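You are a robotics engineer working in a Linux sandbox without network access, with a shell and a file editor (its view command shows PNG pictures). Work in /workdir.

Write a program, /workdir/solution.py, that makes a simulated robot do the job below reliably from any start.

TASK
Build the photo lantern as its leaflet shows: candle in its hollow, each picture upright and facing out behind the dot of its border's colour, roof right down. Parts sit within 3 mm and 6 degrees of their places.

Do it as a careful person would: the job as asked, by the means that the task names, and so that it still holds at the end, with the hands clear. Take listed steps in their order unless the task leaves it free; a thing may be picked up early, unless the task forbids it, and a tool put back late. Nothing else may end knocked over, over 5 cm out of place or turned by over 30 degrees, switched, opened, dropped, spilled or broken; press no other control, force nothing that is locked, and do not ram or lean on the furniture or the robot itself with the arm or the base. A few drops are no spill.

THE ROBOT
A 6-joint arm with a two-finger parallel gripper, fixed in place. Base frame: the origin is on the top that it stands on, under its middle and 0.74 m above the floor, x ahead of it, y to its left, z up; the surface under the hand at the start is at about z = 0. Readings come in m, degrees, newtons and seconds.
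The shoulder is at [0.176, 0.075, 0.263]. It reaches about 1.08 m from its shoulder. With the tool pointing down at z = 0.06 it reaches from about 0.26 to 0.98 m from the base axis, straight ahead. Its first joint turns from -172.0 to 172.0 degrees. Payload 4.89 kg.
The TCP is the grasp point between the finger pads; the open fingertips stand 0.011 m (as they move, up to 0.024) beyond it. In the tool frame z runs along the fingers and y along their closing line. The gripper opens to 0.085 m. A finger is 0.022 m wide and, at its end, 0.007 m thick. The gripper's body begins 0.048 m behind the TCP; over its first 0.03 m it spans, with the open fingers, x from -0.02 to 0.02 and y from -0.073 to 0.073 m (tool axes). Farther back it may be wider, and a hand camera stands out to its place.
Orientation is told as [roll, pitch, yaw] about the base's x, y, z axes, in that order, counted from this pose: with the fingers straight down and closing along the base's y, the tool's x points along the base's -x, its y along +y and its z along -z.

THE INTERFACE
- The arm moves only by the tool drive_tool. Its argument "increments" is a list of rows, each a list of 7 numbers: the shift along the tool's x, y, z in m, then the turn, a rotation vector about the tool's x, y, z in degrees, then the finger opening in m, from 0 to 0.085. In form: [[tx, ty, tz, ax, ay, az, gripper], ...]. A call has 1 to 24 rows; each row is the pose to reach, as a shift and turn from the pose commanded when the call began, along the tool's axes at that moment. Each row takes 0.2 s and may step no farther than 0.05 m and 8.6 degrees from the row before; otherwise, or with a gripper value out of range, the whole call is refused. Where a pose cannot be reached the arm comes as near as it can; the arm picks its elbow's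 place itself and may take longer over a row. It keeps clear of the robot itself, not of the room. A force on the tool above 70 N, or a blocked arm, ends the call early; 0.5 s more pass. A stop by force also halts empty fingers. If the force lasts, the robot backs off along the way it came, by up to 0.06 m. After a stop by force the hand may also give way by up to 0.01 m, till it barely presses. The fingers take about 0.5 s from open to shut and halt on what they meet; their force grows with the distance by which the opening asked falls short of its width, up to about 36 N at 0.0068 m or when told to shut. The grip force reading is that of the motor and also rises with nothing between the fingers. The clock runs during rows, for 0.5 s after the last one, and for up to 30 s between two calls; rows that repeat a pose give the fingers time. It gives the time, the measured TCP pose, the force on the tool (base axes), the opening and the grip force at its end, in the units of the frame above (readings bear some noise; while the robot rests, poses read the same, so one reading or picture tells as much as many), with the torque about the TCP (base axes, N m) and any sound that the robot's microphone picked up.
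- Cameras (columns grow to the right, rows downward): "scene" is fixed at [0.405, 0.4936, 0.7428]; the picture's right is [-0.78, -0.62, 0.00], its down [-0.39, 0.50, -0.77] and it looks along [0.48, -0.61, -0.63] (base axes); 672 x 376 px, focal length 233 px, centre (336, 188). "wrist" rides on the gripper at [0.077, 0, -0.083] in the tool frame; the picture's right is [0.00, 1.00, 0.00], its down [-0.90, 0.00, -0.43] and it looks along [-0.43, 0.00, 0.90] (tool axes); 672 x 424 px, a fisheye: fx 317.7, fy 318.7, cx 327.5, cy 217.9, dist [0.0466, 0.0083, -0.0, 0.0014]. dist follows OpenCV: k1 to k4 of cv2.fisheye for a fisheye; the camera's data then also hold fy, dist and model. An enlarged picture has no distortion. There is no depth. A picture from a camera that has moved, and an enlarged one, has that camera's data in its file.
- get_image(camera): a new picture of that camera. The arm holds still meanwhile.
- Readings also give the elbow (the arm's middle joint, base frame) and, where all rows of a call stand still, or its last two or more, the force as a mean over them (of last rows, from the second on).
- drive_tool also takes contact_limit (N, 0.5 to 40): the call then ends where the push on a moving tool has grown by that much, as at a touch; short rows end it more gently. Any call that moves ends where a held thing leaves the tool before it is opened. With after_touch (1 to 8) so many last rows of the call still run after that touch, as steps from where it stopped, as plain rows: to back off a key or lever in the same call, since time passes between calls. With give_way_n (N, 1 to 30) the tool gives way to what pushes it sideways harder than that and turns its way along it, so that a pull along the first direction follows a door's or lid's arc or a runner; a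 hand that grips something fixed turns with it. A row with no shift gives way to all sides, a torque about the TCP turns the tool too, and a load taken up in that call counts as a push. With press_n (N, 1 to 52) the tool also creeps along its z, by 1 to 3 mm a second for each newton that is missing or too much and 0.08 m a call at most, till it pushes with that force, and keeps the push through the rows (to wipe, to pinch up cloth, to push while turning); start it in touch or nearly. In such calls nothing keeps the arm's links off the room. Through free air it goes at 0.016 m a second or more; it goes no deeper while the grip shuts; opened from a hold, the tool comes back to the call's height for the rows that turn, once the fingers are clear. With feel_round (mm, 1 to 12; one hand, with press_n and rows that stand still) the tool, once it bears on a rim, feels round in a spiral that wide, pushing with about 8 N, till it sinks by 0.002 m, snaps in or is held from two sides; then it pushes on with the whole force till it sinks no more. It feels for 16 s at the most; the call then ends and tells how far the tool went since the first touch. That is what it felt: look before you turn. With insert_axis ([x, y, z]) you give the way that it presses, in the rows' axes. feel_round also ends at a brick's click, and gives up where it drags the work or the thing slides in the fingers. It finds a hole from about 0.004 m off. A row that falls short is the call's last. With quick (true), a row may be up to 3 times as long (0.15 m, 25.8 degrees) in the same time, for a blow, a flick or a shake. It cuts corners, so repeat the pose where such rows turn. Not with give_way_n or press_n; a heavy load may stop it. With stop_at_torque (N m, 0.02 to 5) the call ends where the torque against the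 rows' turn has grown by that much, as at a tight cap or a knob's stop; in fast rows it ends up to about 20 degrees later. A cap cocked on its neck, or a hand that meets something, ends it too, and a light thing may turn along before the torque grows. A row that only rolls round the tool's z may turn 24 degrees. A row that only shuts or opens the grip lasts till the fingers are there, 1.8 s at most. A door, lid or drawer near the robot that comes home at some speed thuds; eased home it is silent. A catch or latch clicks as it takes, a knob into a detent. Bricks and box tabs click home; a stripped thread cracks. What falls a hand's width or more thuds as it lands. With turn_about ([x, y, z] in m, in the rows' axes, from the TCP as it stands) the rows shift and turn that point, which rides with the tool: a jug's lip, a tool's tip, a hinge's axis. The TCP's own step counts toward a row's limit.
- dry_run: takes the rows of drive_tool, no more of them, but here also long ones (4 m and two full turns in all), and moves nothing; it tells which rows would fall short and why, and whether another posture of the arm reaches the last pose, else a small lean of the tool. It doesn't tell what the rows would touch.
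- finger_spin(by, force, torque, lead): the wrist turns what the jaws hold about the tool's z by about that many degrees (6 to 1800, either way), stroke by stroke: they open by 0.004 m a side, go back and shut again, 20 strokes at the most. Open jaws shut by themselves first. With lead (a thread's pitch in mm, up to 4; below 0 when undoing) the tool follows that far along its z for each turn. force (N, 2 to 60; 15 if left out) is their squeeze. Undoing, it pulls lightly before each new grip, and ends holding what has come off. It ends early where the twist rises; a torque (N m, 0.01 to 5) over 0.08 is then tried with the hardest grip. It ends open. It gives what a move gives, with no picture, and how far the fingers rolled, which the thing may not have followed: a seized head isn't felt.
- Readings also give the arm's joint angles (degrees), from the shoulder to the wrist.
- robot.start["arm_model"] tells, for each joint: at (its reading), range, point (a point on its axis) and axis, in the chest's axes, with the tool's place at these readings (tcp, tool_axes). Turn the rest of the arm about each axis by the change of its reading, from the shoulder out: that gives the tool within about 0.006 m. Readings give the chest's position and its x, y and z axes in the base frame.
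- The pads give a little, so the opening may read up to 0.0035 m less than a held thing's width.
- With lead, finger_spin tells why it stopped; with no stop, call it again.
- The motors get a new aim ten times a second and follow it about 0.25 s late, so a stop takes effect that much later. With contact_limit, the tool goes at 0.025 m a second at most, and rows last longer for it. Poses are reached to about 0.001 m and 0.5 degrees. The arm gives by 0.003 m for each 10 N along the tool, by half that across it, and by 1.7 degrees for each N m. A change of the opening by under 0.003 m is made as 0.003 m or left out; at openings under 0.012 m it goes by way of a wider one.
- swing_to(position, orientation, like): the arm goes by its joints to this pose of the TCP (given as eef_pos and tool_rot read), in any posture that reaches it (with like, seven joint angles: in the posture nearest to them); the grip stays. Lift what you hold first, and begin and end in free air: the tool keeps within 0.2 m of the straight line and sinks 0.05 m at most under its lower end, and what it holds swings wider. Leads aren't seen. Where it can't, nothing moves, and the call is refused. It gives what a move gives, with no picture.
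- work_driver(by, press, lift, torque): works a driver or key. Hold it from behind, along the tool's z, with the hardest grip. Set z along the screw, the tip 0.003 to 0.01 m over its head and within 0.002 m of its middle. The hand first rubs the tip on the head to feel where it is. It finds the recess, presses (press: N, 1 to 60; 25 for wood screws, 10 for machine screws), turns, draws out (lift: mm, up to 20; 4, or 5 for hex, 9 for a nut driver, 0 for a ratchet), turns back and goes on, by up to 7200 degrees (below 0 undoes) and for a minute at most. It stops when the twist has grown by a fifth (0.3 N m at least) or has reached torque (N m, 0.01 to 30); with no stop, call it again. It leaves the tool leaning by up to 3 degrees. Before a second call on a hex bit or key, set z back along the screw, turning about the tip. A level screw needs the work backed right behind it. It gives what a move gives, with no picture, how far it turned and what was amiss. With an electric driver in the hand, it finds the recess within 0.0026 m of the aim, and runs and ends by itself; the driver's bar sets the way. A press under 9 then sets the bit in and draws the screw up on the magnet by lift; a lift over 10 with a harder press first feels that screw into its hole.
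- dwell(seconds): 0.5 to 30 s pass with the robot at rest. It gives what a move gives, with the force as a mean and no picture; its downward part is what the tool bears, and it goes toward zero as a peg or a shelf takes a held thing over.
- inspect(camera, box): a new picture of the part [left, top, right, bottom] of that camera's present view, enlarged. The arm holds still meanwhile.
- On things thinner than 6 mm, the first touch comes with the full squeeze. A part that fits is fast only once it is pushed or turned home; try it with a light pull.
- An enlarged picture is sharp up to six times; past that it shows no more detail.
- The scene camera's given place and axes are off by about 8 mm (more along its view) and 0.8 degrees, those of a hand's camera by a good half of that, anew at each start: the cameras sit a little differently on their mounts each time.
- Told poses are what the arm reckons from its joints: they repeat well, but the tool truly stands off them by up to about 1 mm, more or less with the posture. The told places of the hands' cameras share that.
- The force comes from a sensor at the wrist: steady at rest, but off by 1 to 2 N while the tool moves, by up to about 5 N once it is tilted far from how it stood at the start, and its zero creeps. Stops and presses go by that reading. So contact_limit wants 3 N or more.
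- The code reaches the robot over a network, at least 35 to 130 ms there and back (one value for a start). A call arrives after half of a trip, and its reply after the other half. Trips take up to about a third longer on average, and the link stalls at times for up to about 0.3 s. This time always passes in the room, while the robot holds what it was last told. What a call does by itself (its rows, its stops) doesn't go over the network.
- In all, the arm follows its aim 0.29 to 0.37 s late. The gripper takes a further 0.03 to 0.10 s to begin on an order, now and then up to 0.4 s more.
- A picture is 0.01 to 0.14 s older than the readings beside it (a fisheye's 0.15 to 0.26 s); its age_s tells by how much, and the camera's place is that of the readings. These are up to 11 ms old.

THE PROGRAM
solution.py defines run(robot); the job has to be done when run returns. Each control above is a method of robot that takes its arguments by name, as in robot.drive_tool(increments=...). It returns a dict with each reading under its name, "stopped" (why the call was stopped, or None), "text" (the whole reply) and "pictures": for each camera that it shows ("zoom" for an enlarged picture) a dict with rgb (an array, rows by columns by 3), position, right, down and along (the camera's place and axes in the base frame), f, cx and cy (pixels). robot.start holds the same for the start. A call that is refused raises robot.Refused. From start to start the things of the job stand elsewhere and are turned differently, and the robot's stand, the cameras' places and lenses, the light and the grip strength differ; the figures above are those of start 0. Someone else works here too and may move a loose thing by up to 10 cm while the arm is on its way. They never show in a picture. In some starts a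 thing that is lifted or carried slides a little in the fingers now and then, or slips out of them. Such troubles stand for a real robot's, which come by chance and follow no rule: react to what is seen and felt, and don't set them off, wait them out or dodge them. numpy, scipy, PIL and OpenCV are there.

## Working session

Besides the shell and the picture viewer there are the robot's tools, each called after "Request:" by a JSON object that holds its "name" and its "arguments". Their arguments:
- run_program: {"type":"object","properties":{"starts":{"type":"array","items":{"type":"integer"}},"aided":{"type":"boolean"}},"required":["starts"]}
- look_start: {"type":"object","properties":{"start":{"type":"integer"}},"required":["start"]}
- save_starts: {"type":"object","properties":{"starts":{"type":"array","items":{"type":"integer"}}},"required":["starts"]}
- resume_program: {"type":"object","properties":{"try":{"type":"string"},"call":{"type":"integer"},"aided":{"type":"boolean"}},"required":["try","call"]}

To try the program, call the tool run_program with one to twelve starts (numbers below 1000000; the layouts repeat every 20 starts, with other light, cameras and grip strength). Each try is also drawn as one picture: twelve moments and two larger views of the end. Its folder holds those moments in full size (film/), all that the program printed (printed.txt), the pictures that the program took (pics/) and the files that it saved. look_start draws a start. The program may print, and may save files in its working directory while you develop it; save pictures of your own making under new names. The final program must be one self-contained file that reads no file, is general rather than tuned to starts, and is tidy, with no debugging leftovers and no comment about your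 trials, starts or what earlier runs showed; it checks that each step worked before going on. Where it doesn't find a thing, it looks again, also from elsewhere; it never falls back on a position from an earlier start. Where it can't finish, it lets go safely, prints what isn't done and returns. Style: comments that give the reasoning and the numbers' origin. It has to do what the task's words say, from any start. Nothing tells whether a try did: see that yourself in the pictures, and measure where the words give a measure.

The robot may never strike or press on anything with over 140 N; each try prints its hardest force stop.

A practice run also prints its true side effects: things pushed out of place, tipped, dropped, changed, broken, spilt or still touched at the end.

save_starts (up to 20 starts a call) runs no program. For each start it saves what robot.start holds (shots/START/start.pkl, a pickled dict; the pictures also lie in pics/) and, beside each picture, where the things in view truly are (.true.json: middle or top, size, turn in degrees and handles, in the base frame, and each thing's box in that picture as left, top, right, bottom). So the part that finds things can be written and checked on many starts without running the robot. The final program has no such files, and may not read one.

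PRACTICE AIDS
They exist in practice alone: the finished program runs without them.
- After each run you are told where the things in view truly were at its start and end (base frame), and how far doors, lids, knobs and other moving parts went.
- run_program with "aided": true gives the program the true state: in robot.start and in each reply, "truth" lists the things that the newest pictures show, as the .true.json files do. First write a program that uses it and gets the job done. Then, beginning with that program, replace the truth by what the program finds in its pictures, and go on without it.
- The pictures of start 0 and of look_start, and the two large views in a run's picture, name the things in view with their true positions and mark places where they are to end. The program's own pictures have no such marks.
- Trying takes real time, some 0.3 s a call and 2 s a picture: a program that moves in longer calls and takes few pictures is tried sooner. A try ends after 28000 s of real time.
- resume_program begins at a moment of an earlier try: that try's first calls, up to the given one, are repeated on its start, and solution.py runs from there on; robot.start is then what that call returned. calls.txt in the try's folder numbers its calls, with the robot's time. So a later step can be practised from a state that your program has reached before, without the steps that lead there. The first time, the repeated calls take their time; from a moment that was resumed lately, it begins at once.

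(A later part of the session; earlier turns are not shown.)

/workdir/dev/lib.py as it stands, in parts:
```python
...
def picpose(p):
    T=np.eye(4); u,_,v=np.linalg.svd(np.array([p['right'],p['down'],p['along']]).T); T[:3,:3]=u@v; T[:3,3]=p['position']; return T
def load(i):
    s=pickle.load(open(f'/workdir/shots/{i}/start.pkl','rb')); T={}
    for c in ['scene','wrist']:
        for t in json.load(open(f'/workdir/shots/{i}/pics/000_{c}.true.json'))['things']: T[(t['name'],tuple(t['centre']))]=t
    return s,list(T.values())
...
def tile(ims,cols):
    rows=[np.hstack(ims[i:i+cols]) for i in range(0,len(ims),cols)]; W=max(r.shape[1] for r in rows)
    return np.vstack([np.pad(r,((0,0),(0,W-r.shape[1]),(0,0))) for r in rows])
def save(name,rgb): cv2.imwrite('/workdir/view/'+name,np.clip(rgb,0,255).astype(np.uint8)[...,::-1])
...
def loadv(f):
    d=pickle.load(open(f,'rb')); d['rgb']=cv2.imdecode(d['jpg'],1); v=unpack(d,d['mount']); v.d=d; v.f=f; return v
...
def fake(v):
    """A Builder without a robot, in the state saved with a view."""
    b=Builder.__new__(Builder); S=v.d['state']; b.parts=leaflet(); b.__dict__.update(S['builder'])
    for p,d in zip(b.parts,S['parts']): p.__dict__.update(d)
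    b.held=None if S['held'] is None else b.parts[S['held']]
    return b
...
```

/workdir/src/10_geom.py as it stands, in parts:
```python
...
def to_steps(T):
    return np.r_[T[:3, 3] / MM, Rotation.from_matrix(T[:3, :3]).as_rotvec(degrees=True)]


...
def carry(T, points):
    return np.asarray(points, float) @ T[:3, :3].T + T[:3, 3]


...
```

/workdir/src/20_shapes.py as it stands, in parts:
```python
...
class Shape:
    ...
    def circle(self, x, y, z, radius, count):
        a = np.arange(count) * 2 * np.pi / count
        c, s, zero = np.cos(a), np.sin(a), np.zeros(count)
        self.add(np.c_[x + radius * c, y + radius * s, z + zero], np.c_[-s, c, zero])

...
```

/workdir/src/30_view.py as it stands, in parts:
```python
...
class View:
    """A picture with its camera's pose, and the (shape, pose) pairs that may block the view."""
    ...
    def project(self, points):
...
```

```bash
cd /workdir; cat src/80_build.py; cat dev/debug.py dev/xdrop.py dev/st.sh dev/mk.sh dev/drop.sh
```

```text
# ---------------------------------------------------------------------------------------------
# Building.
# ---------------------------------------------------------------------------------------------

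TOUCH = 5               # N at which lowering ends; a part slides in the fingers at 16 N
MAX_LEAN = 53           # degrees; beyond it the gripper's body would come down on the mat


def with_margin(tool, margin):
    """Poses round this one that must be in reach too, to leave room for corrections."""
    inward = -0.01 * margin * tool[:2, 3] / norm(tool[:2, 3])
    return [tool @ turn(z=5 * margin), tool @ turn(z=-5 * margin), shift(*inward, -0.006 * margin) @ tool]


def approach_axes(tool, point):
    """Axes at a point, with y along the closing line and z the way up that stays between the pads."""
    T = shift(*point)
    across = np.cross(tool[:3, 1], [0, 0, 1])
    T[:3, 0], T[:3, 1] = across / norm(across), tool[:3, 1]
    T[:3, 2] = np.cross(T[:3, 0], T[:3, 1])
    return T


class Builder(Lookout):
    def __init__(self, robot):
        super().__init__(robot)
        self.failed = []        # poses of the hand from which nothing was taken

    # ----- Choosing how to hold the hand -----

    def awkwardness(self, tool, opening, part):
        """A cost for a pose of the hand: for leaning, for a last joint far from its middle, for passing
        near other things, and for holding the camera out beyond the mat. Infinite if it would touch."""
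        tilt = 180 - lean(tool)
        if tilt > MAX_LEAN:
            return np.inf
        things, surroundings = self.room(tool, opening, but=part)
        if things < 0.5 * MM or surroundings < -1 * MM:     # fingertips may graze the mat
            return np.inf
        outside = max(abs(carry(between(self.mat, tool), [0.1, 0, -0.09])[:2]) - MAT_HALF)
        return (tilt / 2 + tilt ** 2 / 200 + 0.03 * abs(wrap(yaw_of(tool) - facing(tool[:2, 3])))
                + 3 * max(0, 15 - things / MM) + 0.5 * max(0, outside / MM + 10))

    def seats(self, part, grasp):
        """The poses in which the part may be let go in the lantern, by how it is turned there."""
        return {spin: shift(z=grasp.release) @ self.seat(part) @ turn(z=spin) for spin in part.seat_turns}

    def ways_to(self, goals, part, grasp):
        """(cost, key, tool's pose) for those of the part's goals where the hand has room, handiest first."""
        tools = {key: goal @ grasp.tool for key, goal in goals.items()}
        ways = [(self.awkwardness(tool, grasp.opening, part), key, tool) for key, tool in tools.items()]
        return sorted((way for way in ways if way[0] < np.inf), key=lambda way: way[0])

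    def can_reach(self, tool, margin=1.0):
        return self.arm.spin_to(tool, with_margin(tool, margin)) is not None

    def choose(self, part, choices, goal=None):
        """The handiest (pose, grasp) pair that has room and reach both where the part is and at
        the goal, or else at its seat. None if there is no such pair."""
        options = []
        for pose, grasp in choices:
            tool = pose @ grasp.tool
            cost = self.awkwardness(tool, grasp.opening, part) + grasp.cost
            cost += sum(30 for failed in self.failed if norm(to_steps(between(failed, tool))) < 25)
            if cost < np.inf:
                ways = self.ways_to(self.seats(part, grasp) if goal is None else {0: goal}, part, grasp)
                options += [(cost + ways[0][0], pose, grasp, ways)] if ways else []
        options.sort(key=lambda option: option[0])
        for margin, (_, pose, grasp, ways) in itertools.product((1, 0.5, 0.2, 0), options[:24]):
            self.arm.opening = grasp.opening
            if self.can_reach(pose @ grasp.tool, margin) and any(self.can_reach(tool, margin) for _, _, tool in ways):
                return pose, grasp
        return None

    def free_spots(self, part):
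        """The three points of the mat that are farthest from everything else, but 6 cm apart."""
        points = carry(self.mat, [(x, y, MAT_Z) for x in np.arange(-0.3, 0.31, 0.02) for y in np.arange(-0.1, 0.11, 0.02)])
        taken = np.vstack([carry(pose, shape.points) for shape, pose in self.things(but=part)])[::3, :2]
        free = norm(points[:, None, :2] - taken, 2).min(1) * (abs(norm(points[:, :2], 1) - 0.55) < 0.2)
        for _ in range(3):
            spot = points[free.argmax()]
            free[norm(points - spot, 1) < 0.06] = 0
            yield spot

    # ----- Taking -----

    def take(self, part, grasp):
        arm = self.arm
        arm.opening = grasp.opening
        self.failed.append(part.pose @ grasp.tool)      # till it has worked
        axes = approach_axes(part.pose @ grasp.tool, (part.pose @ grasp.pads)[:3, 3])
        up = axes[:3, 2]
        arm.travel(shift(*0.05 * up) @ part.pose @ grasp.tool)
        self.locate_near(part, axes)
        tool = part.pose @ grasp.tool
        arm.go(shift(*0.04 * up) @ tool)
        arm.settle(shift(*0.04 * up) @ tool)
        touched = arm.line(tool, step=0.005, contact_limit=6)
        if norm((arm.pose - tool)[:3, 3]) > 0.003:
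            self.lose(part, "can't be got at")
        if not touched:
            arm.settle(tool)
        arm.fingers(0)
        error = to_steps(between(arm.pose, tool))       # the pads square it
        self.held, self.grasp = part, grasp
        self.grip = from_steps(error * [1, 0, 1, 0, 1, 0]) @ np.linalg.inv(grasp.tool)
        self.check_hold()
        self.failed.pop()
        arm.go(shift(*0.025 * up) @ arm.pose, step=0.006)       # straight out of its holder
        self.check_hold()
        if (clear := self.clear_of_plate(arm.pose)) is not None:
            arm.go(clear, step=0.006)

    def clear_of_plate(self, tool):
        """A pose farther out from which the held part can rise past the robot's plate, if one is needed."""
        def gap(tool):
            return PLATE.distance(shift(), carry(tool @ self.grip, self.held.shape.points) * [1, 1, 0] + [0, 0, 0.08])

        outward = tool[:2, 3] / norm(tool[:2, 3])
        tools = [shift(*outward * way) @ tool for way in np.arange(0, 0.1, 0.002)]
        return None if gap(tool) > 0.012 else next((T for T in tools if gap(T) > 0.012), tools[-1])

    def set_down(self, pose):
        part, arm = self.held, self.arm
        tool = pose @ np.linalg.inv(self.grip)
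        above = shift(z=0.025) @ tool
        clear = self.clear_of_plate(above)
        arm.travel(above if clear is None else clear)
        arm.go(above)
        arm.line(shift(z=-0.004) @ tool, step=0.003, contact_limit=TOUCH)
        self.let_go()
        part.pose = pose

    def lay_out(self, part):
        """Moves a fallen part to where there is room to take it for the lantern."""
        tilt = 90 * np.sign(part.pose[2, 1])        # the same side stays up
        for x, y, z in self.free_spots(part):
            poses = [part.lying(x, y, z + part.width / 2, angle, tilt) for angle in range(0, 360, 30)]
            there = self.choose(part, [(pose, grasp) for pose in poses for T, grasp in part.grasps(pose) if T is pose])
            here = there and self.choose(part, part.carries(part.pose), shift(z=0.012) @ there[0])
            if here:
                self.take(part, here[1])
                self.set_down(there[0])
                if not self.examine(part, part.pose):
                    self.lose(part, "isn't where it was laid")
                return

    def pick(self, part):
        if part.pose is None:
            self.seek(part)
        elif lean(part.pose) < 5 and (choice := self.choose(part, part.grasps(part.pose))):
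            # Seen from straight above, a tall part's place and height can't be told apart.
            sides = [at_height(choice[0] @ choice[1].tool @ shift(y=side), TRAVEL_Z) for side in (0.11, -0.11)]
            self.arm.travel(min(sides, key=lambda tool: abs(norm(tool[:2, 3]) - 0.55)))
            self.locate_standing(part)
        choice = self.choose(part, part.grasps(part.pose))
        if not choice and isinstance(part, TallPart) and lean(part.pose) > 20:
            self.lay_out(part)
            choice = self.choose(part, part.grasps(part.pose))
        if not choice:
            self.lose(part, "can't be got at")
        part.pose, grasp = choice
        self.take(part, grasp)

    # ----- Putting in -----

    def tool_at(self, spin, height, aside=0.0):
        """The tool's pose that has the held part so far above its place, or a share of the way from
        there toward the base's middle."""
        seat = self.seat(self.held)
        return shift(*aside * (self.base - seat)[:2, 3], height) @ seat @ turn(z=spin) @ np.linalg.inv(self.grip)

    def height(self):
        """How far the held part is above its place."""
        return (self.arm.pose @ self.grip)[2, 3] - self.seat(self.held)[2, 3]

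    def place(self, part):
        arm = self.arm
        ways = self.ways_to(self.seats(part, self.grasp), part, self.grasp)
        spin = next((spin for margin in (1, 0.2, 0) for _, spin, tool in ways if self.can_reach(tool, margin)), None)
        if spin is None:
            raise Trouble(f"the {part.name}'s place is out of reach")
        over = at_height(self.tool_at(spin, 0, 0.3), TRAVEL_Z)
        arm.travel(straightened(over))
        self.look_at_held()
        self.locate_base(self.close_up(self.base[:3, 3], 0.09), rough=True)
        if lean(over) <= 150:
            arm.go(over)
        for attempt in range(4):
            arm.go(self.tool_at(spin, part.entry + 0.014, 0.3))
            self.look_at_held()
            view = self.close_up(carry(self.base, [0, 0, part.seat[2, 3] / 2 + part.entry / 2]), 0.085)
            self.locate_base(view, rough=False)
            self.locate_posts(view, part.posts)
            arm.go(self.tool_at(spin, part.entry + 0.012), step=0.01)
            arm.go(self.tool_at(spin, part.entry + 0.004), step=0.005)
            arm.settle(self.tool_at(spin, part.entry + 0.004), self.grip[:3, 3])
            self.lower(part)
            if self.went_in(part, feel=attempt > 0):
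                return
            arm.go(shift(z=part.entry + 0.014 - self.height()) @ arm.pose, step=0.01)
        raise Trouble(f"the {part.name} doesn't go in")

    def lower(self, part):
        """Straight down till it touches: slowly at the mouth and at the bottom, since the arm
        stops 0.3 s late and then presses with 3 N for each millimetre."""
        arm, release = self.arm, self.grasp.release
        stages = [(part.entry - 0.018, 0.002), (release or 0.008, 0.005)] if part.entry > 0.03 else []
        for height, step in stages + [(-0.008, 0.002)] * (not release):
            if arm.line(shift(z=height - self.height()) @ arm.pose, step, contact_limit=TOUCH):
                break
        self.check_hold()

    def went_in(self, part, feel):
        if isinstance(part, Pane):      # 20 mm down the grooves it is in; drawn back, it would pull a post out
            return self.height() < 0.08
        if self.height() > 0.002:       # it may have slid in the fingers
            self.look_at_held()
        if self.height() > 0.002 and feel:
            down = [float(x) for x in -self.arm.pose[2, :3]]
            self.arm.drive([self.arm.pose] * 3, press_n=8, feel_round=3, insert_axis=down)
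            self.check_hold()
        return self.height() < 0.002

    def let_go(self):
        self.arm.fingers(self.grasp.opening)
        self.held = None
        self.arm.go(shift(z=0.05) @ self.arm.pose, step=0.015)

    def press_home(self, part, height):
        """Pushes a part that has stuck on its way down, with the tips of the shut fingers."""
        arm = self.arm
        tools = [self.seat(part) @ turn(z=spin) @ shift(z=part.top + fingertip(0)) @ DOWN for spin in (0, 180)]
        tool = min(tools, key=lambda tool: abs(wrap(yaw_of(tool) - facing(tool[:2, 3]))))
        arm.opening = 0
        arm.travel(shift(z=height + 0.015) @ tool)
        arm.line(shift(z=-0.002) @ tool, step=0.002, contact_limit=12)
        arm.rise()

    def check(self, part):
        """Whether the part is in its place, if need be after a push; if so, it counts as built."""
        view, miss = self.measure(part)
        if view and miss[2] > 2 and part.top:
            self.press_home(part, miss[2] * MM)
            view, miss = self.measure(part)
        if not view or norm(miss[:3]) > 3 or norm(miss[3:]) > 6:        # the task's tolerances
            return False
        part.built = part.seat
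        self.locate_posts(view, [post for post in self.parts if isinstance(post, Post) and post.built is not None])
        return True

    def install(self, part):
        if self.held is not part:
            if part.pose is None and self.check(part):      # it may have fallen into its place
                return
            self.pick(part)
        self.place(part)
        part.pose, part.last = None, self.seat(part)
        self.let_go()
        if not self.check(part):
            raise Trouble(f"the {part.name} isn't in its place")

    def regroup(self):
        """After trouble: up and out of the way, and a fresh look at the base."""
        try:
            self.check_hold()
        except Trouble as trouble:
            print(trouble)
        if not self.held and self.arm.opening < 0.02:
            self.arm.fingers(self.grasp.opening if self.grasp else 0.03)
        self.arm.rise()
        self.find_base()

    def prepare(self):
        self.arm.rise()
        self.find_base()
        self.calibrate()
        self.find_parts()

    def park(self):
        """Leaves the hand empty and clear; a part that is still held goes back where it was taken."""
        if self.held:
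            self.set_down(self.held.pose)
        self.arm.rise()


def run(robot):
    def persist(step, mend, tries):
        """Runs a step till it works, mending things before each new try. Returns whether it did."""
        for attempt in range(tries):
            try:
                if attempt:
                    mend()
                step()
                return True
            except (Trouble, robot.Refused) as trouble:
                print(trouble)
        return False

    builder = Builder(robot)
    to_do = list(builder.parts)
    if persist(builder.prepare, lambda: None, 3):
        while to_do and persist(lambda: builder.install(to_do[0]), builder.regroup, 5):
            to_do.pop(0)
    persist(builder.park, builder.regroup, 2)
    print("Not done: " + ", ".join(part.name for part in to_do) if to_do else "The lantern is built.")

# ======== development hooks ========
import pickle,sys,traceback,base64
np.set_printoptions(suppress=True,linewidth=200,precision=2)
_log=open('log.txt','w'); _st=dict(n=0,b=None,clock=0,depth=0,calls=0,truth=None,last={})
def LOG(*a): print('%6.1f'%_st['clock'],*a,file=_log); _log.flush()
_names={id(v):k for k,v in list(globals().items()) if isinstance(v,Shape)}
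_ims={}
def _draw(view,shape,pose,others):
    if not hasattr(view,'tag'): view.tag='x'
    im=_ims.setdefault(view.tag,view.rgb[...,::-1].astype(np.uint8).copy())
    for u in view.outline(shape,pose,others)[1]: cv2.circle(im,tuple(np.int32(u*16)),14,(255,0,255),-1,cv2.LINE_AA,4)
    cv2.imwrite('v%s.jpg'%view.tag,im,[cv2.IMWRITE_JPEG_QUALITY,85])
_TN={'candle':'candle','post':'post','blue':'lake','orange':'sunset','green':'daisy','red':'poppy','roof':'roof'}
def _truth_held():
    b=_st['b']; T=_st['truth']
    if not(T and b and b.held and b.grip is not None): return
    c=[t for t in T if _TN[b.held.name.split()[0]] in t['name']]
    if not c: return
    t=min(c,key=lambda t:norm(np.array(t['centre'])-b.arm.pose[:3,3])); h={'candle':.0175,'post':.05,'roof':.0335}.get(b.held.name.split()[0],.049)
    P=b.arm.pose@b.grip; d=(np.array(t['centre'])-carry(P,[0,0,h]))@b.arm.pose[:3,:3]*1000
    LOG('       TRUTH held %s: centre in tool'%b.held.name,(np.array(t['centre'])-b.arm.pose[:3,3])@b.arm.pose[:3,:3]*1000,'minus belief',d,'tilt',t['tilt'],'(belief %.1f)'%lean(P),'dyaw %.1f'%wrap(t['yaw']-heading(P),90))
def _H(p): return {'candle':.0175,'post':.05,'roof':.0335}.get(p.name.split()[0],.049)
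def _truth_part(p):
    c=[t for t in _st['truth'] or () if _TN[p.name.split()[0]] in t['name']]
    if p.pose is not None and c:
        m=carry(p.pose,[0,0,_H(p)]); t=min(c,key=lambda t:norm(t['centre']-m)); LOG('       true minus belief',(t['centre']-m)*1000,'yaw',t['yaw'],'tilt',t['tilt'])
    else: LOG('       true',[(t['centre'],t['tilt']) for t in c])
class _Proxy:
    def __init__(s,r): s._r=r; s.start=r.start; s.Refused=r.Refused
    def __getattr__(s,n):
        f=getattr(s._r,n)
        def g(**k):
            r=f(**k); _st['calls']+=1
            if 'clock' in r: _st['clock']=r['clock']
            if r.get('truth') and r.get('pictures'):
                _st['truth']=r['truth']
                for t in r['truth']:
                    if 'post' in t['name'] or 'pane' in t['name']: continue
                    o=_st['last'].get(t['name']); _st['last'][t['name']]=t; b=_st['b']
                    if o and norm(np.subtract(o['centre'],t['centre']))>.003 and not(b and b.held and _TN[b.held.name.split()[0]] in t['name']): LOG('       TRUTH moved',t['name'],o['centre'],o['yaw'],'->',t['centre'],t['yaw'],t['tilt'])
            return r
        return g
_wv=Cameras.wrist_view
def wv(self,p):
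    v=_wv(self,p); _st['n']+=1; v.tag='%03d'%_st['n']; _ims.clear(); b=_st['b']
    cv2.imwrite('v%s.jpg'%v.tag,p['rgb'][...,::-1],[cv2.IMWRITE_JPEG_QUALITY,85])
    pickle.dump(dict(jpg=cv2.imencode('.jpg',p['rgb'],[cv2.IMWRITE_JPEG_QUALITY,97,cv2.IMWRITE_JPEG_SAMPLING_FACTOR,cv2.IMWRITE_JPEG_SAMPLING_FACTOR_444])[1],tool=v.tool,focal=v.focal,centre=v.centre,dist=v.dist,width=self.arm.width,mount=self.mount,truth=_st['truth'],guess=_st.get('guess'),state=b and _state(b),by=[sys._getframe(k).f_code.co_name for k in range(1,5)]),open('v%s.pkl'%v.tag,'wb')); _truth_held(); return v
Cameras.wrist_view=wv
def _wrapfit(f,name):
    def g(view,shape,guess,*a,**k):
        _st['depth']+=1
        try: pose,share=f(view,shape,guess,*a,**k)
        finally: _st['depth']-=1
        if not _st['depth'] and sys._getframe(1).f_code.co_name!='<genexpr>':
            g0=guess[0] if name=='match' else guess; a2=a[1:] if name=='match' else a
            oth=a2[1] if len(a2)>1 else (); ax=a2[2] if len(a2)>2 and a2[2] is not None else g0
            d=to_steps(between(ax,pose@np.linalg.inv(g0)@ax))
            LOG('   ',name,getattr(view,'tag',''),sys._getframe(1).f_code.co_name,_names.get(id(shape)),d,'share %.2f'%share,'n',len(view.outline(shape,pose,oth)[0])); _draw(view,shape,pose,oth)
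        return pose,share
    return g
fit=_wrapfit(fit,'fit'); match=_wrapfit(match,'match')
_drive=Arm.drive
def drive(self,poses,**o):
    r=_drive(self,poses,**o); l=self.reading
    extra=[x for x in l['text'].split('\n') if 'sound' in x or 'heard' in x or 'went' in x]
    if r or o or extra: LOG('      drive',sys._getframe(2).f_code.co_name,o,'left',to_steps(between(self.pose,poses[-1])),'F',l['force'],'w',l['grip_width'],(r or '')[:110].replace('the force on the tool changed by as much as was asked','touch').split('; the com')[0],extra)
    return r
Arm.drive=drive
_expect=Arm.expect
def expect(self,goal,stopped):
    try: _expect(self,goal,stopped)
    except Trouble:
        if not stopped: LOG('      short of',to_steps(goal),'by',to_steps(between(self.pose,goal)),self.reading['text'][:700].replace('\n',' | '))
        raise
Arm.expect=expect
_SIMPLE=(np.ndarray,int,float,str,bool,type(None),np.floating)
def _state(b):
    keep=lambda o:{k:v for k,v in o.__dict__.items() if isinstance(v,_SIMPLE)}
    return dict(grasp=b.grasp and tuple(b.grasp),builder=keep(b),cameras=keep(b.cameras),arm=keep(b.arm),parts=[keep(p) for p in b.parts],held=b.parts.index(b.held) if b.held else None,lens={k:(v if k!='rgb' else np.zeros(v.shape[:2]+(0,),np.uint8)) for k,v in b.cameras.lens.items()})
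def _wrapm(name):
    f=getattr(Builder,name,None)
    if f is None: return
    def g(self,*a,**k):
        _st['b']=self; LOG(name,*[x.name for x in a if isinstance(x,Part)],'(call %d)'%_st['calls'] if name in('install','regroup') else '')
        if name in('install','regroup'): pickle.dump(dict(_state(self),regroup=name=='regroup'),open('state%d.pkl'%_st['calls'],'wb'))
        if name=='examine': _st['guess']=a[1]
        if name=='lower': LOG('    aim error',to_steps(between(self.seat(a[0]),self.arm.pose@self.grip)))
        try: r=f(self,*a,**k)
        except Trouble as e: LOG('  !! TROUBLE in',name,e,'at',to_steps(self.arm.pose)[:3]); raise
        if name=='lower': LOG('    height %.1f'%(self.height()*1000),to_steps(between(self.seat(a[0]),self.arm.pose@self.grip)))
        if name in('examine','seek'): LOG('    ->',r,None if a[0].pose is None else ('centre',carry(a[0].pose,[0,0,_H(a[0])])*1000,'lean %.1f'%lean(a[0].pose),'z',a[0].pose[:3,2],'y',a[0].pose[:3,1])); _truth_part(a[0])
        if name=='choose': LOG('    ->',r and (to_steps(r[1].tool),'rel',r[1].release,'cost',r[1].cost,'hand lean %.0f'%(180-lean(r[0]@r[1].tool))))
        if name=='take': LOG('    grip',to_steps(self.grip)[:3],'w',self.arm.width,'lean %.1f'%(180-lean(self.arm.pose)),'j7',self.arm.reading['joint angles'][-1])
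        if name=='calibrate': LOG('    mount',to_steps(between(self.cameras.told_mount,self.cameras.mount)),'base',to_steps(self.base))
        if name=='find_parts': LOG('    base',to_steps(self.base),[(p.name,None if p.pose is None else to_steps(p.pose).round().astype(int).tolist()) for p in self.parts if p.built is None])
        return r
    setattr(Builder,name,g)
for _n in 'find_base calibrate find_parts install pick take choose seek examine lay_out set_down place lower let_go check regroup park press_home'.split(): _wrapm(_n)
_RESUME=None
#RESUME#
_run=run
def run(robot):
    robot=_Proxy(robot)
    if _RESUME:
        S=pickle.loads(base64.b64decode(_RESUME[1])); _st['calls']=_RESUME[0]; robot.start=dict(robot._r.dwell(seconds=0.5),pictures=dict(wrist=S['lens'])); _st['calls']+=1
        def prepare(b):
            b.__dict__.update(S['builder']); b.cameras.__dict__.update(S['cameras']); b.arm.__dict__.update(S['arm'])
            for p,d in zip(b.parts,S['parts']): p.__dict__.update(d)
            b.grasp=S['grasp'] and Grasp(*S['grasp']); b.held=None if S['held'] is None else b.parts[S['held']]; _st['b']=b
            if S.get('regroup'): b.regroup()
        Builder.prepare=prepare; _inst=Builder.install; done=[d['name'] for d in S['parts'] if d['built'] is not None]
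        Builder.install=lambda b,p: None if p.name in done else _inst(b,p)
    globals().get('experiment',_run)(robot)

# ---- practice only: let go of parts in mid-carry, to have fallen parts to recover
_DROP=DROPLIST
_rng=np.random.default_rng(); _dr=dict(left=None,done={})
_take=Builder.take
def take(self,part,grasp):
    _dr['left']=None; _take(self,part,grasp)
    n=_dr['done'].get(part.name,0)
    if any(part.name.startswith(d) for d in _DROP) and not n: _dr['left']=int(_rng.integers(0,26))
Builder.take=take
_drive2=Arm.drive
def drive2(self,poses,**o):
    b=_st['b']
    if _dr['left'] is not None and b.held and not o:
        if _dr['left']>=len(poses): _dr['left']-=len(poses)
        else:
            k=_dr['left']; _dr['left']=None; _dr['done'][b.held.name]=1
            if k>14: _drive2(self,poses[:k-14]); poses=poses[k-14:]; k=14
            poses=(list(poses)+[poses[-1]]*4)[:k+4]
            if poses[-1][2,3]<poses[k][2,3]-.01: poses=poses[:k+1]+[poses[k]]*3
            pass; rows=self.rows(poses)
            for r in rows[k:]: r[6]=min(.085,b.grasp.width+.02)
            self.reading=self.robot.drive_tool(increments=rows); self.opening=0; _drive2(self,[self.pose]*3)
            LOG('  ## DROPPED',b.held.name,'at',to_steps(poses[k])[:3]); return 'the held thing left the tool'
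    return _drive2(self,poses,**o)
Arm.drive=drive2
#!/bin/bash
# st.sh RUN... : short story of drops and recoveries
for r in "$@"; do for d in /workdir/runs/$r*; do echo "=== $(basename $d): $(tail -1 $d/printed.txt)"
grep "DROPPED\|TROUBLE in \(install\|park\|regroup\)\|true minus\|  true \|-> False\|-> True\|lay_out \|press_home\|short of\|left the tool \|feel_round\|hand lean [1-9][0-9]\|TRUTH moved.*base" $d/log.txt | grep -v "TROUBLE.*left the tool\|TROUBLE in lay" | sed 's/array//g; s/  */ /g; s/-> (.*hand lean/-> hand lean/; s/, .z., .*//; s/!! TROUBLE in install/!!/; s/drive .* stopped in row/REAL SLIP row/' | awk '{k=$0; sub(/^ *[0-9.]+ /,"",k)} k!=p{print} {p=k}' | cut -c1-130; done; done
#!/bin/bash
# mk.sh [final] | [x file] [resume rundir call]
cd /workdir; cat src/[1-8]*.py > solution.py
if [ "$1" != final ]; then
  cat dev/debug.py >> solution.py
  if [ "$1" = x ]; then cat $2 >> solution.py; shift; shift; fi
  if [ "$1" = resume ]; then python3 - $2 $3 <<'P'
import sys,base64
s=open('solution.py').read()
open('solution.py','w').write(s.replace('#RESUME#','_RESUME=(%s,%r)'%(sys.argv[2],base64.b64encode(open('runs/%s/state%s.pkl'%tuple(sys.argv[1:]),'rb').read()))))
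P
  fi
fi
python3 -c "import ast;ast.parse(open('solution.py').read())"; wc -l solution.py
#!/bin/bash
# drop.sh "['post','blue']" [resume RUN CALL]
cd /workdir; sed "s/DROPLIST/$1/" dev/xdrop.py > /tmp/xd.py; shift; dev/mk.sh x /tmp/xd.py "$@"
```

```bash
cd /workdir; ls runs | tail -8; ls runs/036_start3* | head -20; grep -n "" runs/036_start3/log.txt | awk '$2>255 && $2<325' | grep -v "fit \|match " | cut -c1-260 | head -60; cat dev/lib.py
```

```text
031_start0
032_start0
033_start0
034_start0
035_start11
035_start5
036_start3
036_start5
calls.txt
film
film.png
log.txt
pics
printed.txt
solution.py
state1032.pkl
state104.pkl
state1081.pkl
state1085.pkl
state109.pkl
state1810.pkl
state1814.pkl
state186.pkl
state207.pkl
state211.pkl
state2539.pkl
state2543.pkl
state269.pkl
234: 257.0 pick post 2 
235: 257.0 seek post 2 
236: 269.7 examine post 2 
325: 291.3     -> False None
326: 291.3        true [([0.749, 0.213, 0.073], 0), ([0.711, 0.175, 0.073], 0), ([0.673, 0.137, 0.073], 0), ([0.536, -0.043, 0.085], 0)]
327: 291.3 examine post 2 
372: 303.4     -> False None
373: 303.4        true [([0.749, 0.213, 0.073], 0), ([0.711, 0.175, 0.073], 0), ([0.673, 0.137, 0.073], 0), ([0.536, -0.043, 0.085], 0)]
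374: 303.4 examine post 2 
375: 308.1       drive swing {} left [-87.47 -70.    -1.08   0.09  -0.3    3.35] F [0.3, 1.3, 0.6] w 0.036 stopped in row 6: the force on the tool passed its limit at 130 N (the readings are from after the stop); the  []
376: 308.1   !! TROUBLE in examine the arm didn't get there (stopped in row 6: the force on the tool passed its limit at 130 N (the readings are from after the stop); the commanded pose is now the measured one) at [  96.  -420.6  299.5]
377: 308.1   !! TROUBLE in seek the arm didn't get there (stopped in row 6: the force on the tool passed its limit at 130 N (the readings are from after the stop); the commanded pose is now the measured one) at [  96.  -420.6  299.5]
378: 308.1   !! TROUBLE in pick the arm didn't get there (stopped in row 6: the force on the tool passed its limit at 130 N (the readings are from after the stop); the commanded pose is now the measured one) at [  96.  -420.6  299.5]
379: 308.1   !! TROUBLE in install the arm didn't get there (stopped in row 6: the force on the tool passed its limit at 130 N (the readings are from after the stop); the commanded pose is now the measured one) at [  96.  -420.6  299.5]
380: 308.1 regroup (call 269)
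381: 308.1 find_base 
383: 312.6 install post 2 (call 272)
384: 312.6 check post 2 
394: 324.9 pick post 2 
395: 324.9 seek post 2 
import glob,pickle,json,sys,time
exec(compile(''.join(open(_f).read() for _f in sorted(glob.glob('/workdir/src/[1-8]*.py'))),'all','exec'))
np.set_printoptions(suppress=True,linewidth=170,precision=2)
def picpose(p):
    T=np.eye(4); u,_,v=np.linalg.svd(np.array([p['right'],p['down'],p['along']]).T); T[:3,:3]=u@v; T[:3,3]=p['position']; return T
def load(i):
    s=pickle.load(open(f'/workdir/shots/{i}/start.pkl','rb')); T={}
    for c in ['scene','wrist']:
        for t in json.load(open(f'/workdir/shots/{i}/pics/000_{c}.true.json'))['things']: T[(t['name'],tuple(t['centre']))]=t
    return s,list(T.values())
def named(T,n): return [t for t in T if n in t['name']]
def tile(ims,cols):
    rows=[np.hstack(ims[i:i+cols]) for i in range(0,len(ims),cols)]; W=max(r.shape[1] for r in rows)
    return np.vstack([np.pad(r,((0,0),(0,W-r.shape[1]),(0,0))) for r in rows])
def save(name,rgb): cv2.imwrite('/workdir/view/'+name,np.clip(rgb,0,255).astype(np.uint8)[...,::-1])
TOLD=shift(0.077, 0, -0.0835) @ turn(y=-25.5) @ turn(z=90)
def unpack(d,mount=None):
    mount=TOLD if mount is None else mount
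    p=dict(rgb=d['rgb'],f=d['focal'][0],fy=d['focal'][1],cx=d['centre'][0],cy=d['centre'][1],dist=d['dist'],model='fisheye' if d['dist'] is not None else None)
    return View(p,d['tool']@mount,[(hand_shape(d['width']),d['tool'])],d['tool'])
def datas():
    for f in sorted(glob.glob('/workdir/runs/01[23]_*/data.pkl'),key=lambda f:int(f.split('start')[1].split('/')[0])):
        D=pickle.load(open(f,'rb')); D['truth']=list({(t['name'],tuple(t['centre'])):t for t in D['truth']}.values()); D['n']=int(f.split('start')[1].split('/')[0]); yield D
def loadv(f):
    d=pickle.load(open(f,'rb')); d['rgb']=cv2.imdecode(d['jpg'],1); v=unpack(d,d['mount']); v.d=d; v.f=f; return v
def overlay(v,items,scale=1):
    im=cv2.resize(v.rgb.astype(np.uint8),None,fx=scale,fy=scale,interpolation=cv2.INTER_CUBIC)
    for sh,T,oth in items:
        for u in v.outline(sh,T,oth)[1]: cv2.circle(im,tuple(np.int32(((u+.5)*scale-.5)*16)),16,(255,0,255),-1,cv2.LINE_AA,4)
    return im
def fake(v):
    """A Builder without a robot, in the state saved with a view."""
    b=Builder.__new__(Builder); S=v.d['state']; b.parts=leaflet(); b.__dict__.update(S['builder'])
    for p,d in zip(b.parts,S['parts']): p.__dict__.update(d)
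    b.held=None if S['held'] is None else b.parts[S['held']]
    return b
TN={'candle':'candle','post':'post','blue':'lake','orange':'sunset','green':'daisy','red':'poppy','roof':'roof'}
def cen(p,T): return carry(T,[0,0,{'candle':.0175,'post':.05,'roof':.0335}.get(p.name.split()[0],.049)])
def near_truth(v,p,T):
    c=cen(p,T); t=min([t for t in v.d['truth'] if TN[p.name.split()[0]] in t['name']] or [dict(centre=[9,9,9],tilt=0,yaw=0)],key=lambda t:norm(t['centre']-c))
    return 'off %s lean %.1f (true %s)'%(((c-t['centre'])*1000).round(1),lean(T),t['tilt'])
def episodes(run):
    """[(kind, views)] for consecutive survey / examine views"""
    out=[]
    for f in sorted(glob.glob('/workdir/runs/%s/v*.pkl'%run)):
        by=pickle.load(open(f,'rb'))['by']; k='survey' if 'survey' in by and 'find_parts' not in by else 'examine' if 'examine' in by and 'right_way_up' not in by else None
        if out and out[-1][0]==k and len(out[-1][1])<4: out[-1][1].append(f)
        else: out.append((k,[f]))
    return [e for e in out if e[0]]
```

```bash
cd /workdir; sed -n 262,272p runs/036_start3/calls.txt | cut -c1-400; ls runs/036_start3/pics | sed -n 1,5p; python3 - <<'P'
import glob,pickle
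for f in sorted(glob.glob('runs/036_start3/v0[4-7]*.pkl')):
    d=pickle.load(open(f,'rb')); print(f[-8:],d['by'][1:],(d['tool'][:3,3]*1000).round(), None if d['guess'] is None else (d['guess'][:3,3]*1000).round())
P
```

```text
262 301.5 s inspect
263 301.7 s dry_run
264 301.7 s dry_run
265 303.4 s drive_tool
266 303.4 s inspect
267 306.4 s dry_run
268 306.4 s dry_run
269 308.1 s drive_tool
270 308.1 s dry_run
271 312.6 s drive_tool
272 312.6 s inspect
000_scene.json
000_scene.png
000_wrist.json
000_wrist.png
001_scene.json
v040.pkl ['look_at_held', 'place', 'g'] [547. -30. 161.] [548. -32.  23.]
v041.pkl ['close_up', 'place', 'g'] [547. -30. 161.] [548. -32.  23.]
v042.pkl ['close_up', 'measure', 'check'] [574.  -2. 299.] [548. -32.  23.]
v043.pkl ['close_up', 'locate_standing', 'pick'] [595. 207. 300.] [548. -32.  23.]
v044.pkl ['close_up', 'locate_near', 'take'] [671. 136. 174.] [548. -32.  23.]
v045.pkl ['close_up', 'confirms', 'find_base'] [649. -21. 380.] [548. -32.  23.]
v046.pkl ['close_up', 'measure', 'check'] [573.  -2. 300.] [548. -32.  23.]
v047.pkl ['close_up', 'measure', 'check'] [573.  -2. 300.] [548. -32.  23.]
v048.pkl ['close_up', 'measure', 'check'] [573.  -1. 301.] [548. -32.  23.]
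v049.pkl ['wide', 'survey', 'seek'] [661.  48. 380.] [548. -32.  23.]
v050.pkl ['wide', 'survey', 'seek'] [524.  84. 380.] [548. -32.  23.]
v051.pkl ['wide', 'survey', 'seek'] [487. -51. 380.] [548. -32.  23.]
v052.pkl ['wide', 'survey', 'seek'] [624. -89. 380.] [548. -32.  23.]
v053.pkl ['close_up', 'examine', 'g'] [739. -19. 300.] [672. 136.  23.]
v054.pkl ['close_up', 'examine', 'g'] [608. 140. 300.] [672. 136.  23.]
v055.pkl ['close_up', 'examine', 'g'] [758. 282. 300.] [672. 136.  23.]
v056.pkl ['close_up', 'examine', 'g'] [769. 130. 300.] [672. 136.  23.]
v057.pkl ['close_up', 'examine', 'g'] [ 291. -240.  301.] [ 113. -179.   16.]
v058.pkl ['close_up', 'examine', 'g'] [ 153. -301.  300.] [ 113. -179.   16.]
v059.pkl ['close_up', 'confirms', 'find_base'] [648. -20. 385.] [ 143. -453.   16.]
v060.pkl ['close_up', 'measure', 'check'] [573.  -2. 300.] [ 143. -453.   16.]
v061.pkl ['close_up', 'measure', 'check'] [574.  -1. 300.] [ 143. -453.   16.]
v062.pkl ['close_up', 'measure', 'check'] [574.  -2. 300.] [ 143. -453.   16.]
v063.pkl ['wide', 'survey', 'seek'] [661.  48. 380.] [ 143. -453.   16.]
v064.pkl ['wide', 'survey', 'seek'] [524.  85. 380.] [ 143. -453.   16.]
v065.pkl ['wide', 'survey', 'seek'] [487. -51. 380.] [ 143. -453.   16.]
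v066.pkl ['wide', 'survey', 'seek'] [624. -88. 380.] [ 143. -453.   16.]
v067.pkl ['close_up', 'examine', 'g'] [739. -18. 300.] [672. 136.  23.]
v068.pkl ['close_up', 'examine', 'g'] [610. 141. 300.] [672. 136.  23.]
v069.pkl ['close_up', 'examine', 'g'] [758. 281. 300.] [672. 136.  23.]
v070.pkl ['close_up', 'examine', 'g'] [768. 130. 301.] [672. 136.  23.]
v071.pkl ['close_up', 'locate_near', 'take'] [673. 137. 170.] [672. 136.  23.]
v072.pkl ['look_at_held', 'place', 'g'] [603. -29. 300.] [672. 136.  23.]
v073.pkl ['close_up', 'place', 'g'] [603. -29. 300.] [672. 136.  23.]
v074.pkl ['look_at_held', 'place', 'g'] [605. -29. 157.] [672. 136.  23.]
v075.pkl ['close_up', 'place', 'g'] [605. -29. 157.] [672. 136.  23.]
v076.pkl ['close_up', 'measure', 'check'] [574.  -2. 300.] [672. 136.  23.]
v077.pkl ['close_up', 'locate_standing', 'pick'] [677. 295. 300.] [672. 136.  23.]
v078.pkl ['close_up', 'locate_near', 'take'] [749. 213. 174.] [672. 136.  23.]
v079.pkl ['look_at_held', 'place', 'g'] [601.  27. 301.] [672. 136.  23.]
```

View /workdir/runs/036_start3/film.png

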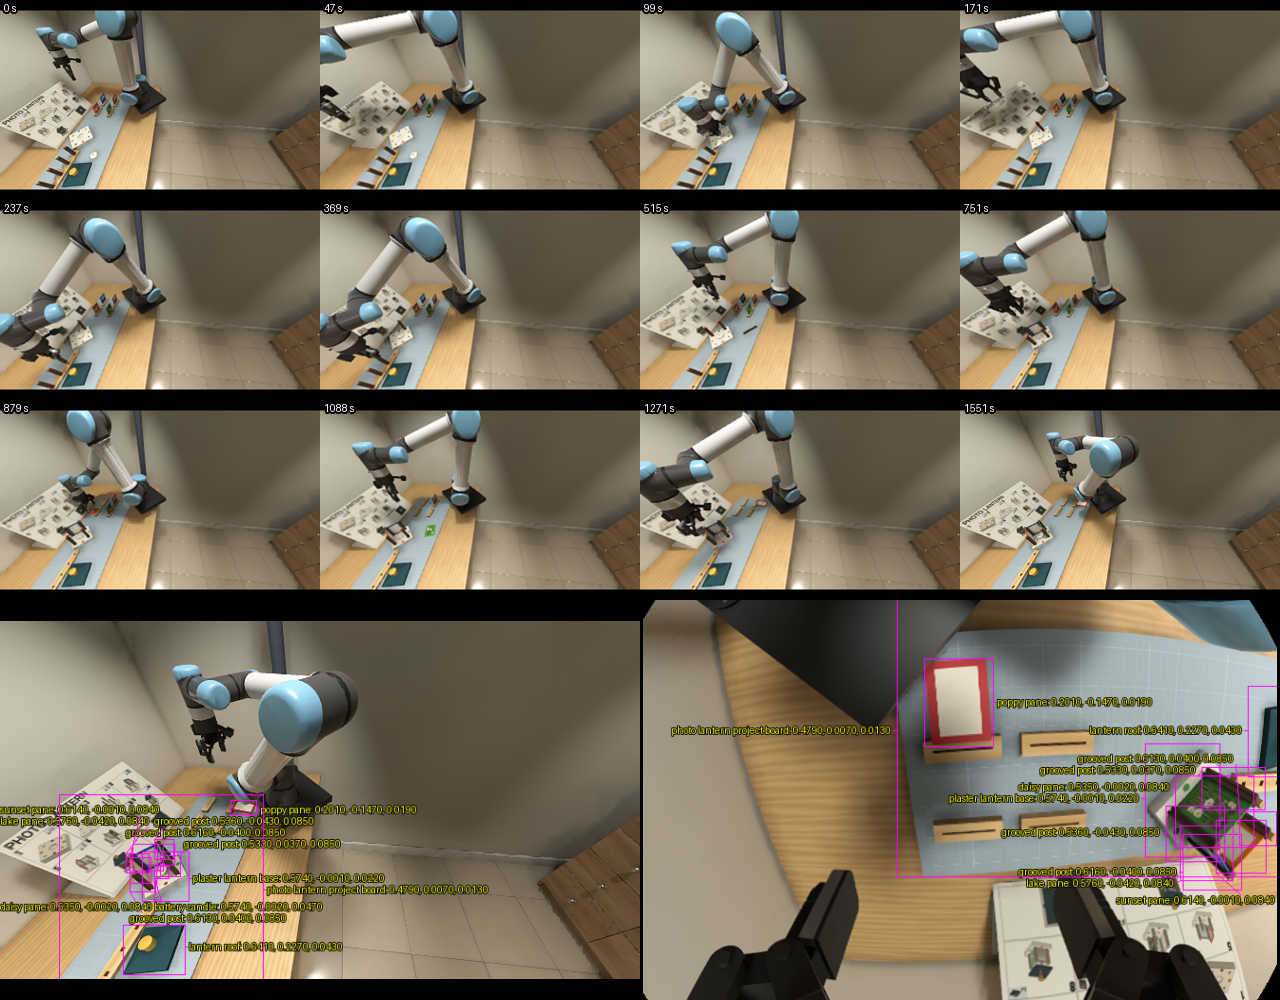

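```bash
cd /workdir; cat > /tmp/a.py <<'P'
exec(open('dev/lib.py').read())
ims=[]
for i in (3,5,0,1):
    s,T=load(i); p=s['pictures']['scene']; v=View(p,picpose(p)); im=cv2.resize(p['rgb'],None,fx=1.2,fy=1.2)
    if i==3:
        for z in np.arange(0,.55,.05):
            u=v.project(np.array([.096,-.4206,z]))*1.2; cv2.circle(im,tuple(np.int32(u)),2,(255,0,255),-1)
    ims.append(im)
save('a.png',tile(ims,2))
v=loadv('runs/036_start3/v058.pkl'); b=fake(v); print(to_steps(b.mat))
print(carry(np.linalg.inv(b.mat),[.096,-.4206,.3]))
P
python3 /tmp/a.py
```

```text
[ 480.03    6.43    0.     -0.     -0.   -135.  ]
[0.57 0.03 0.3 ]
```

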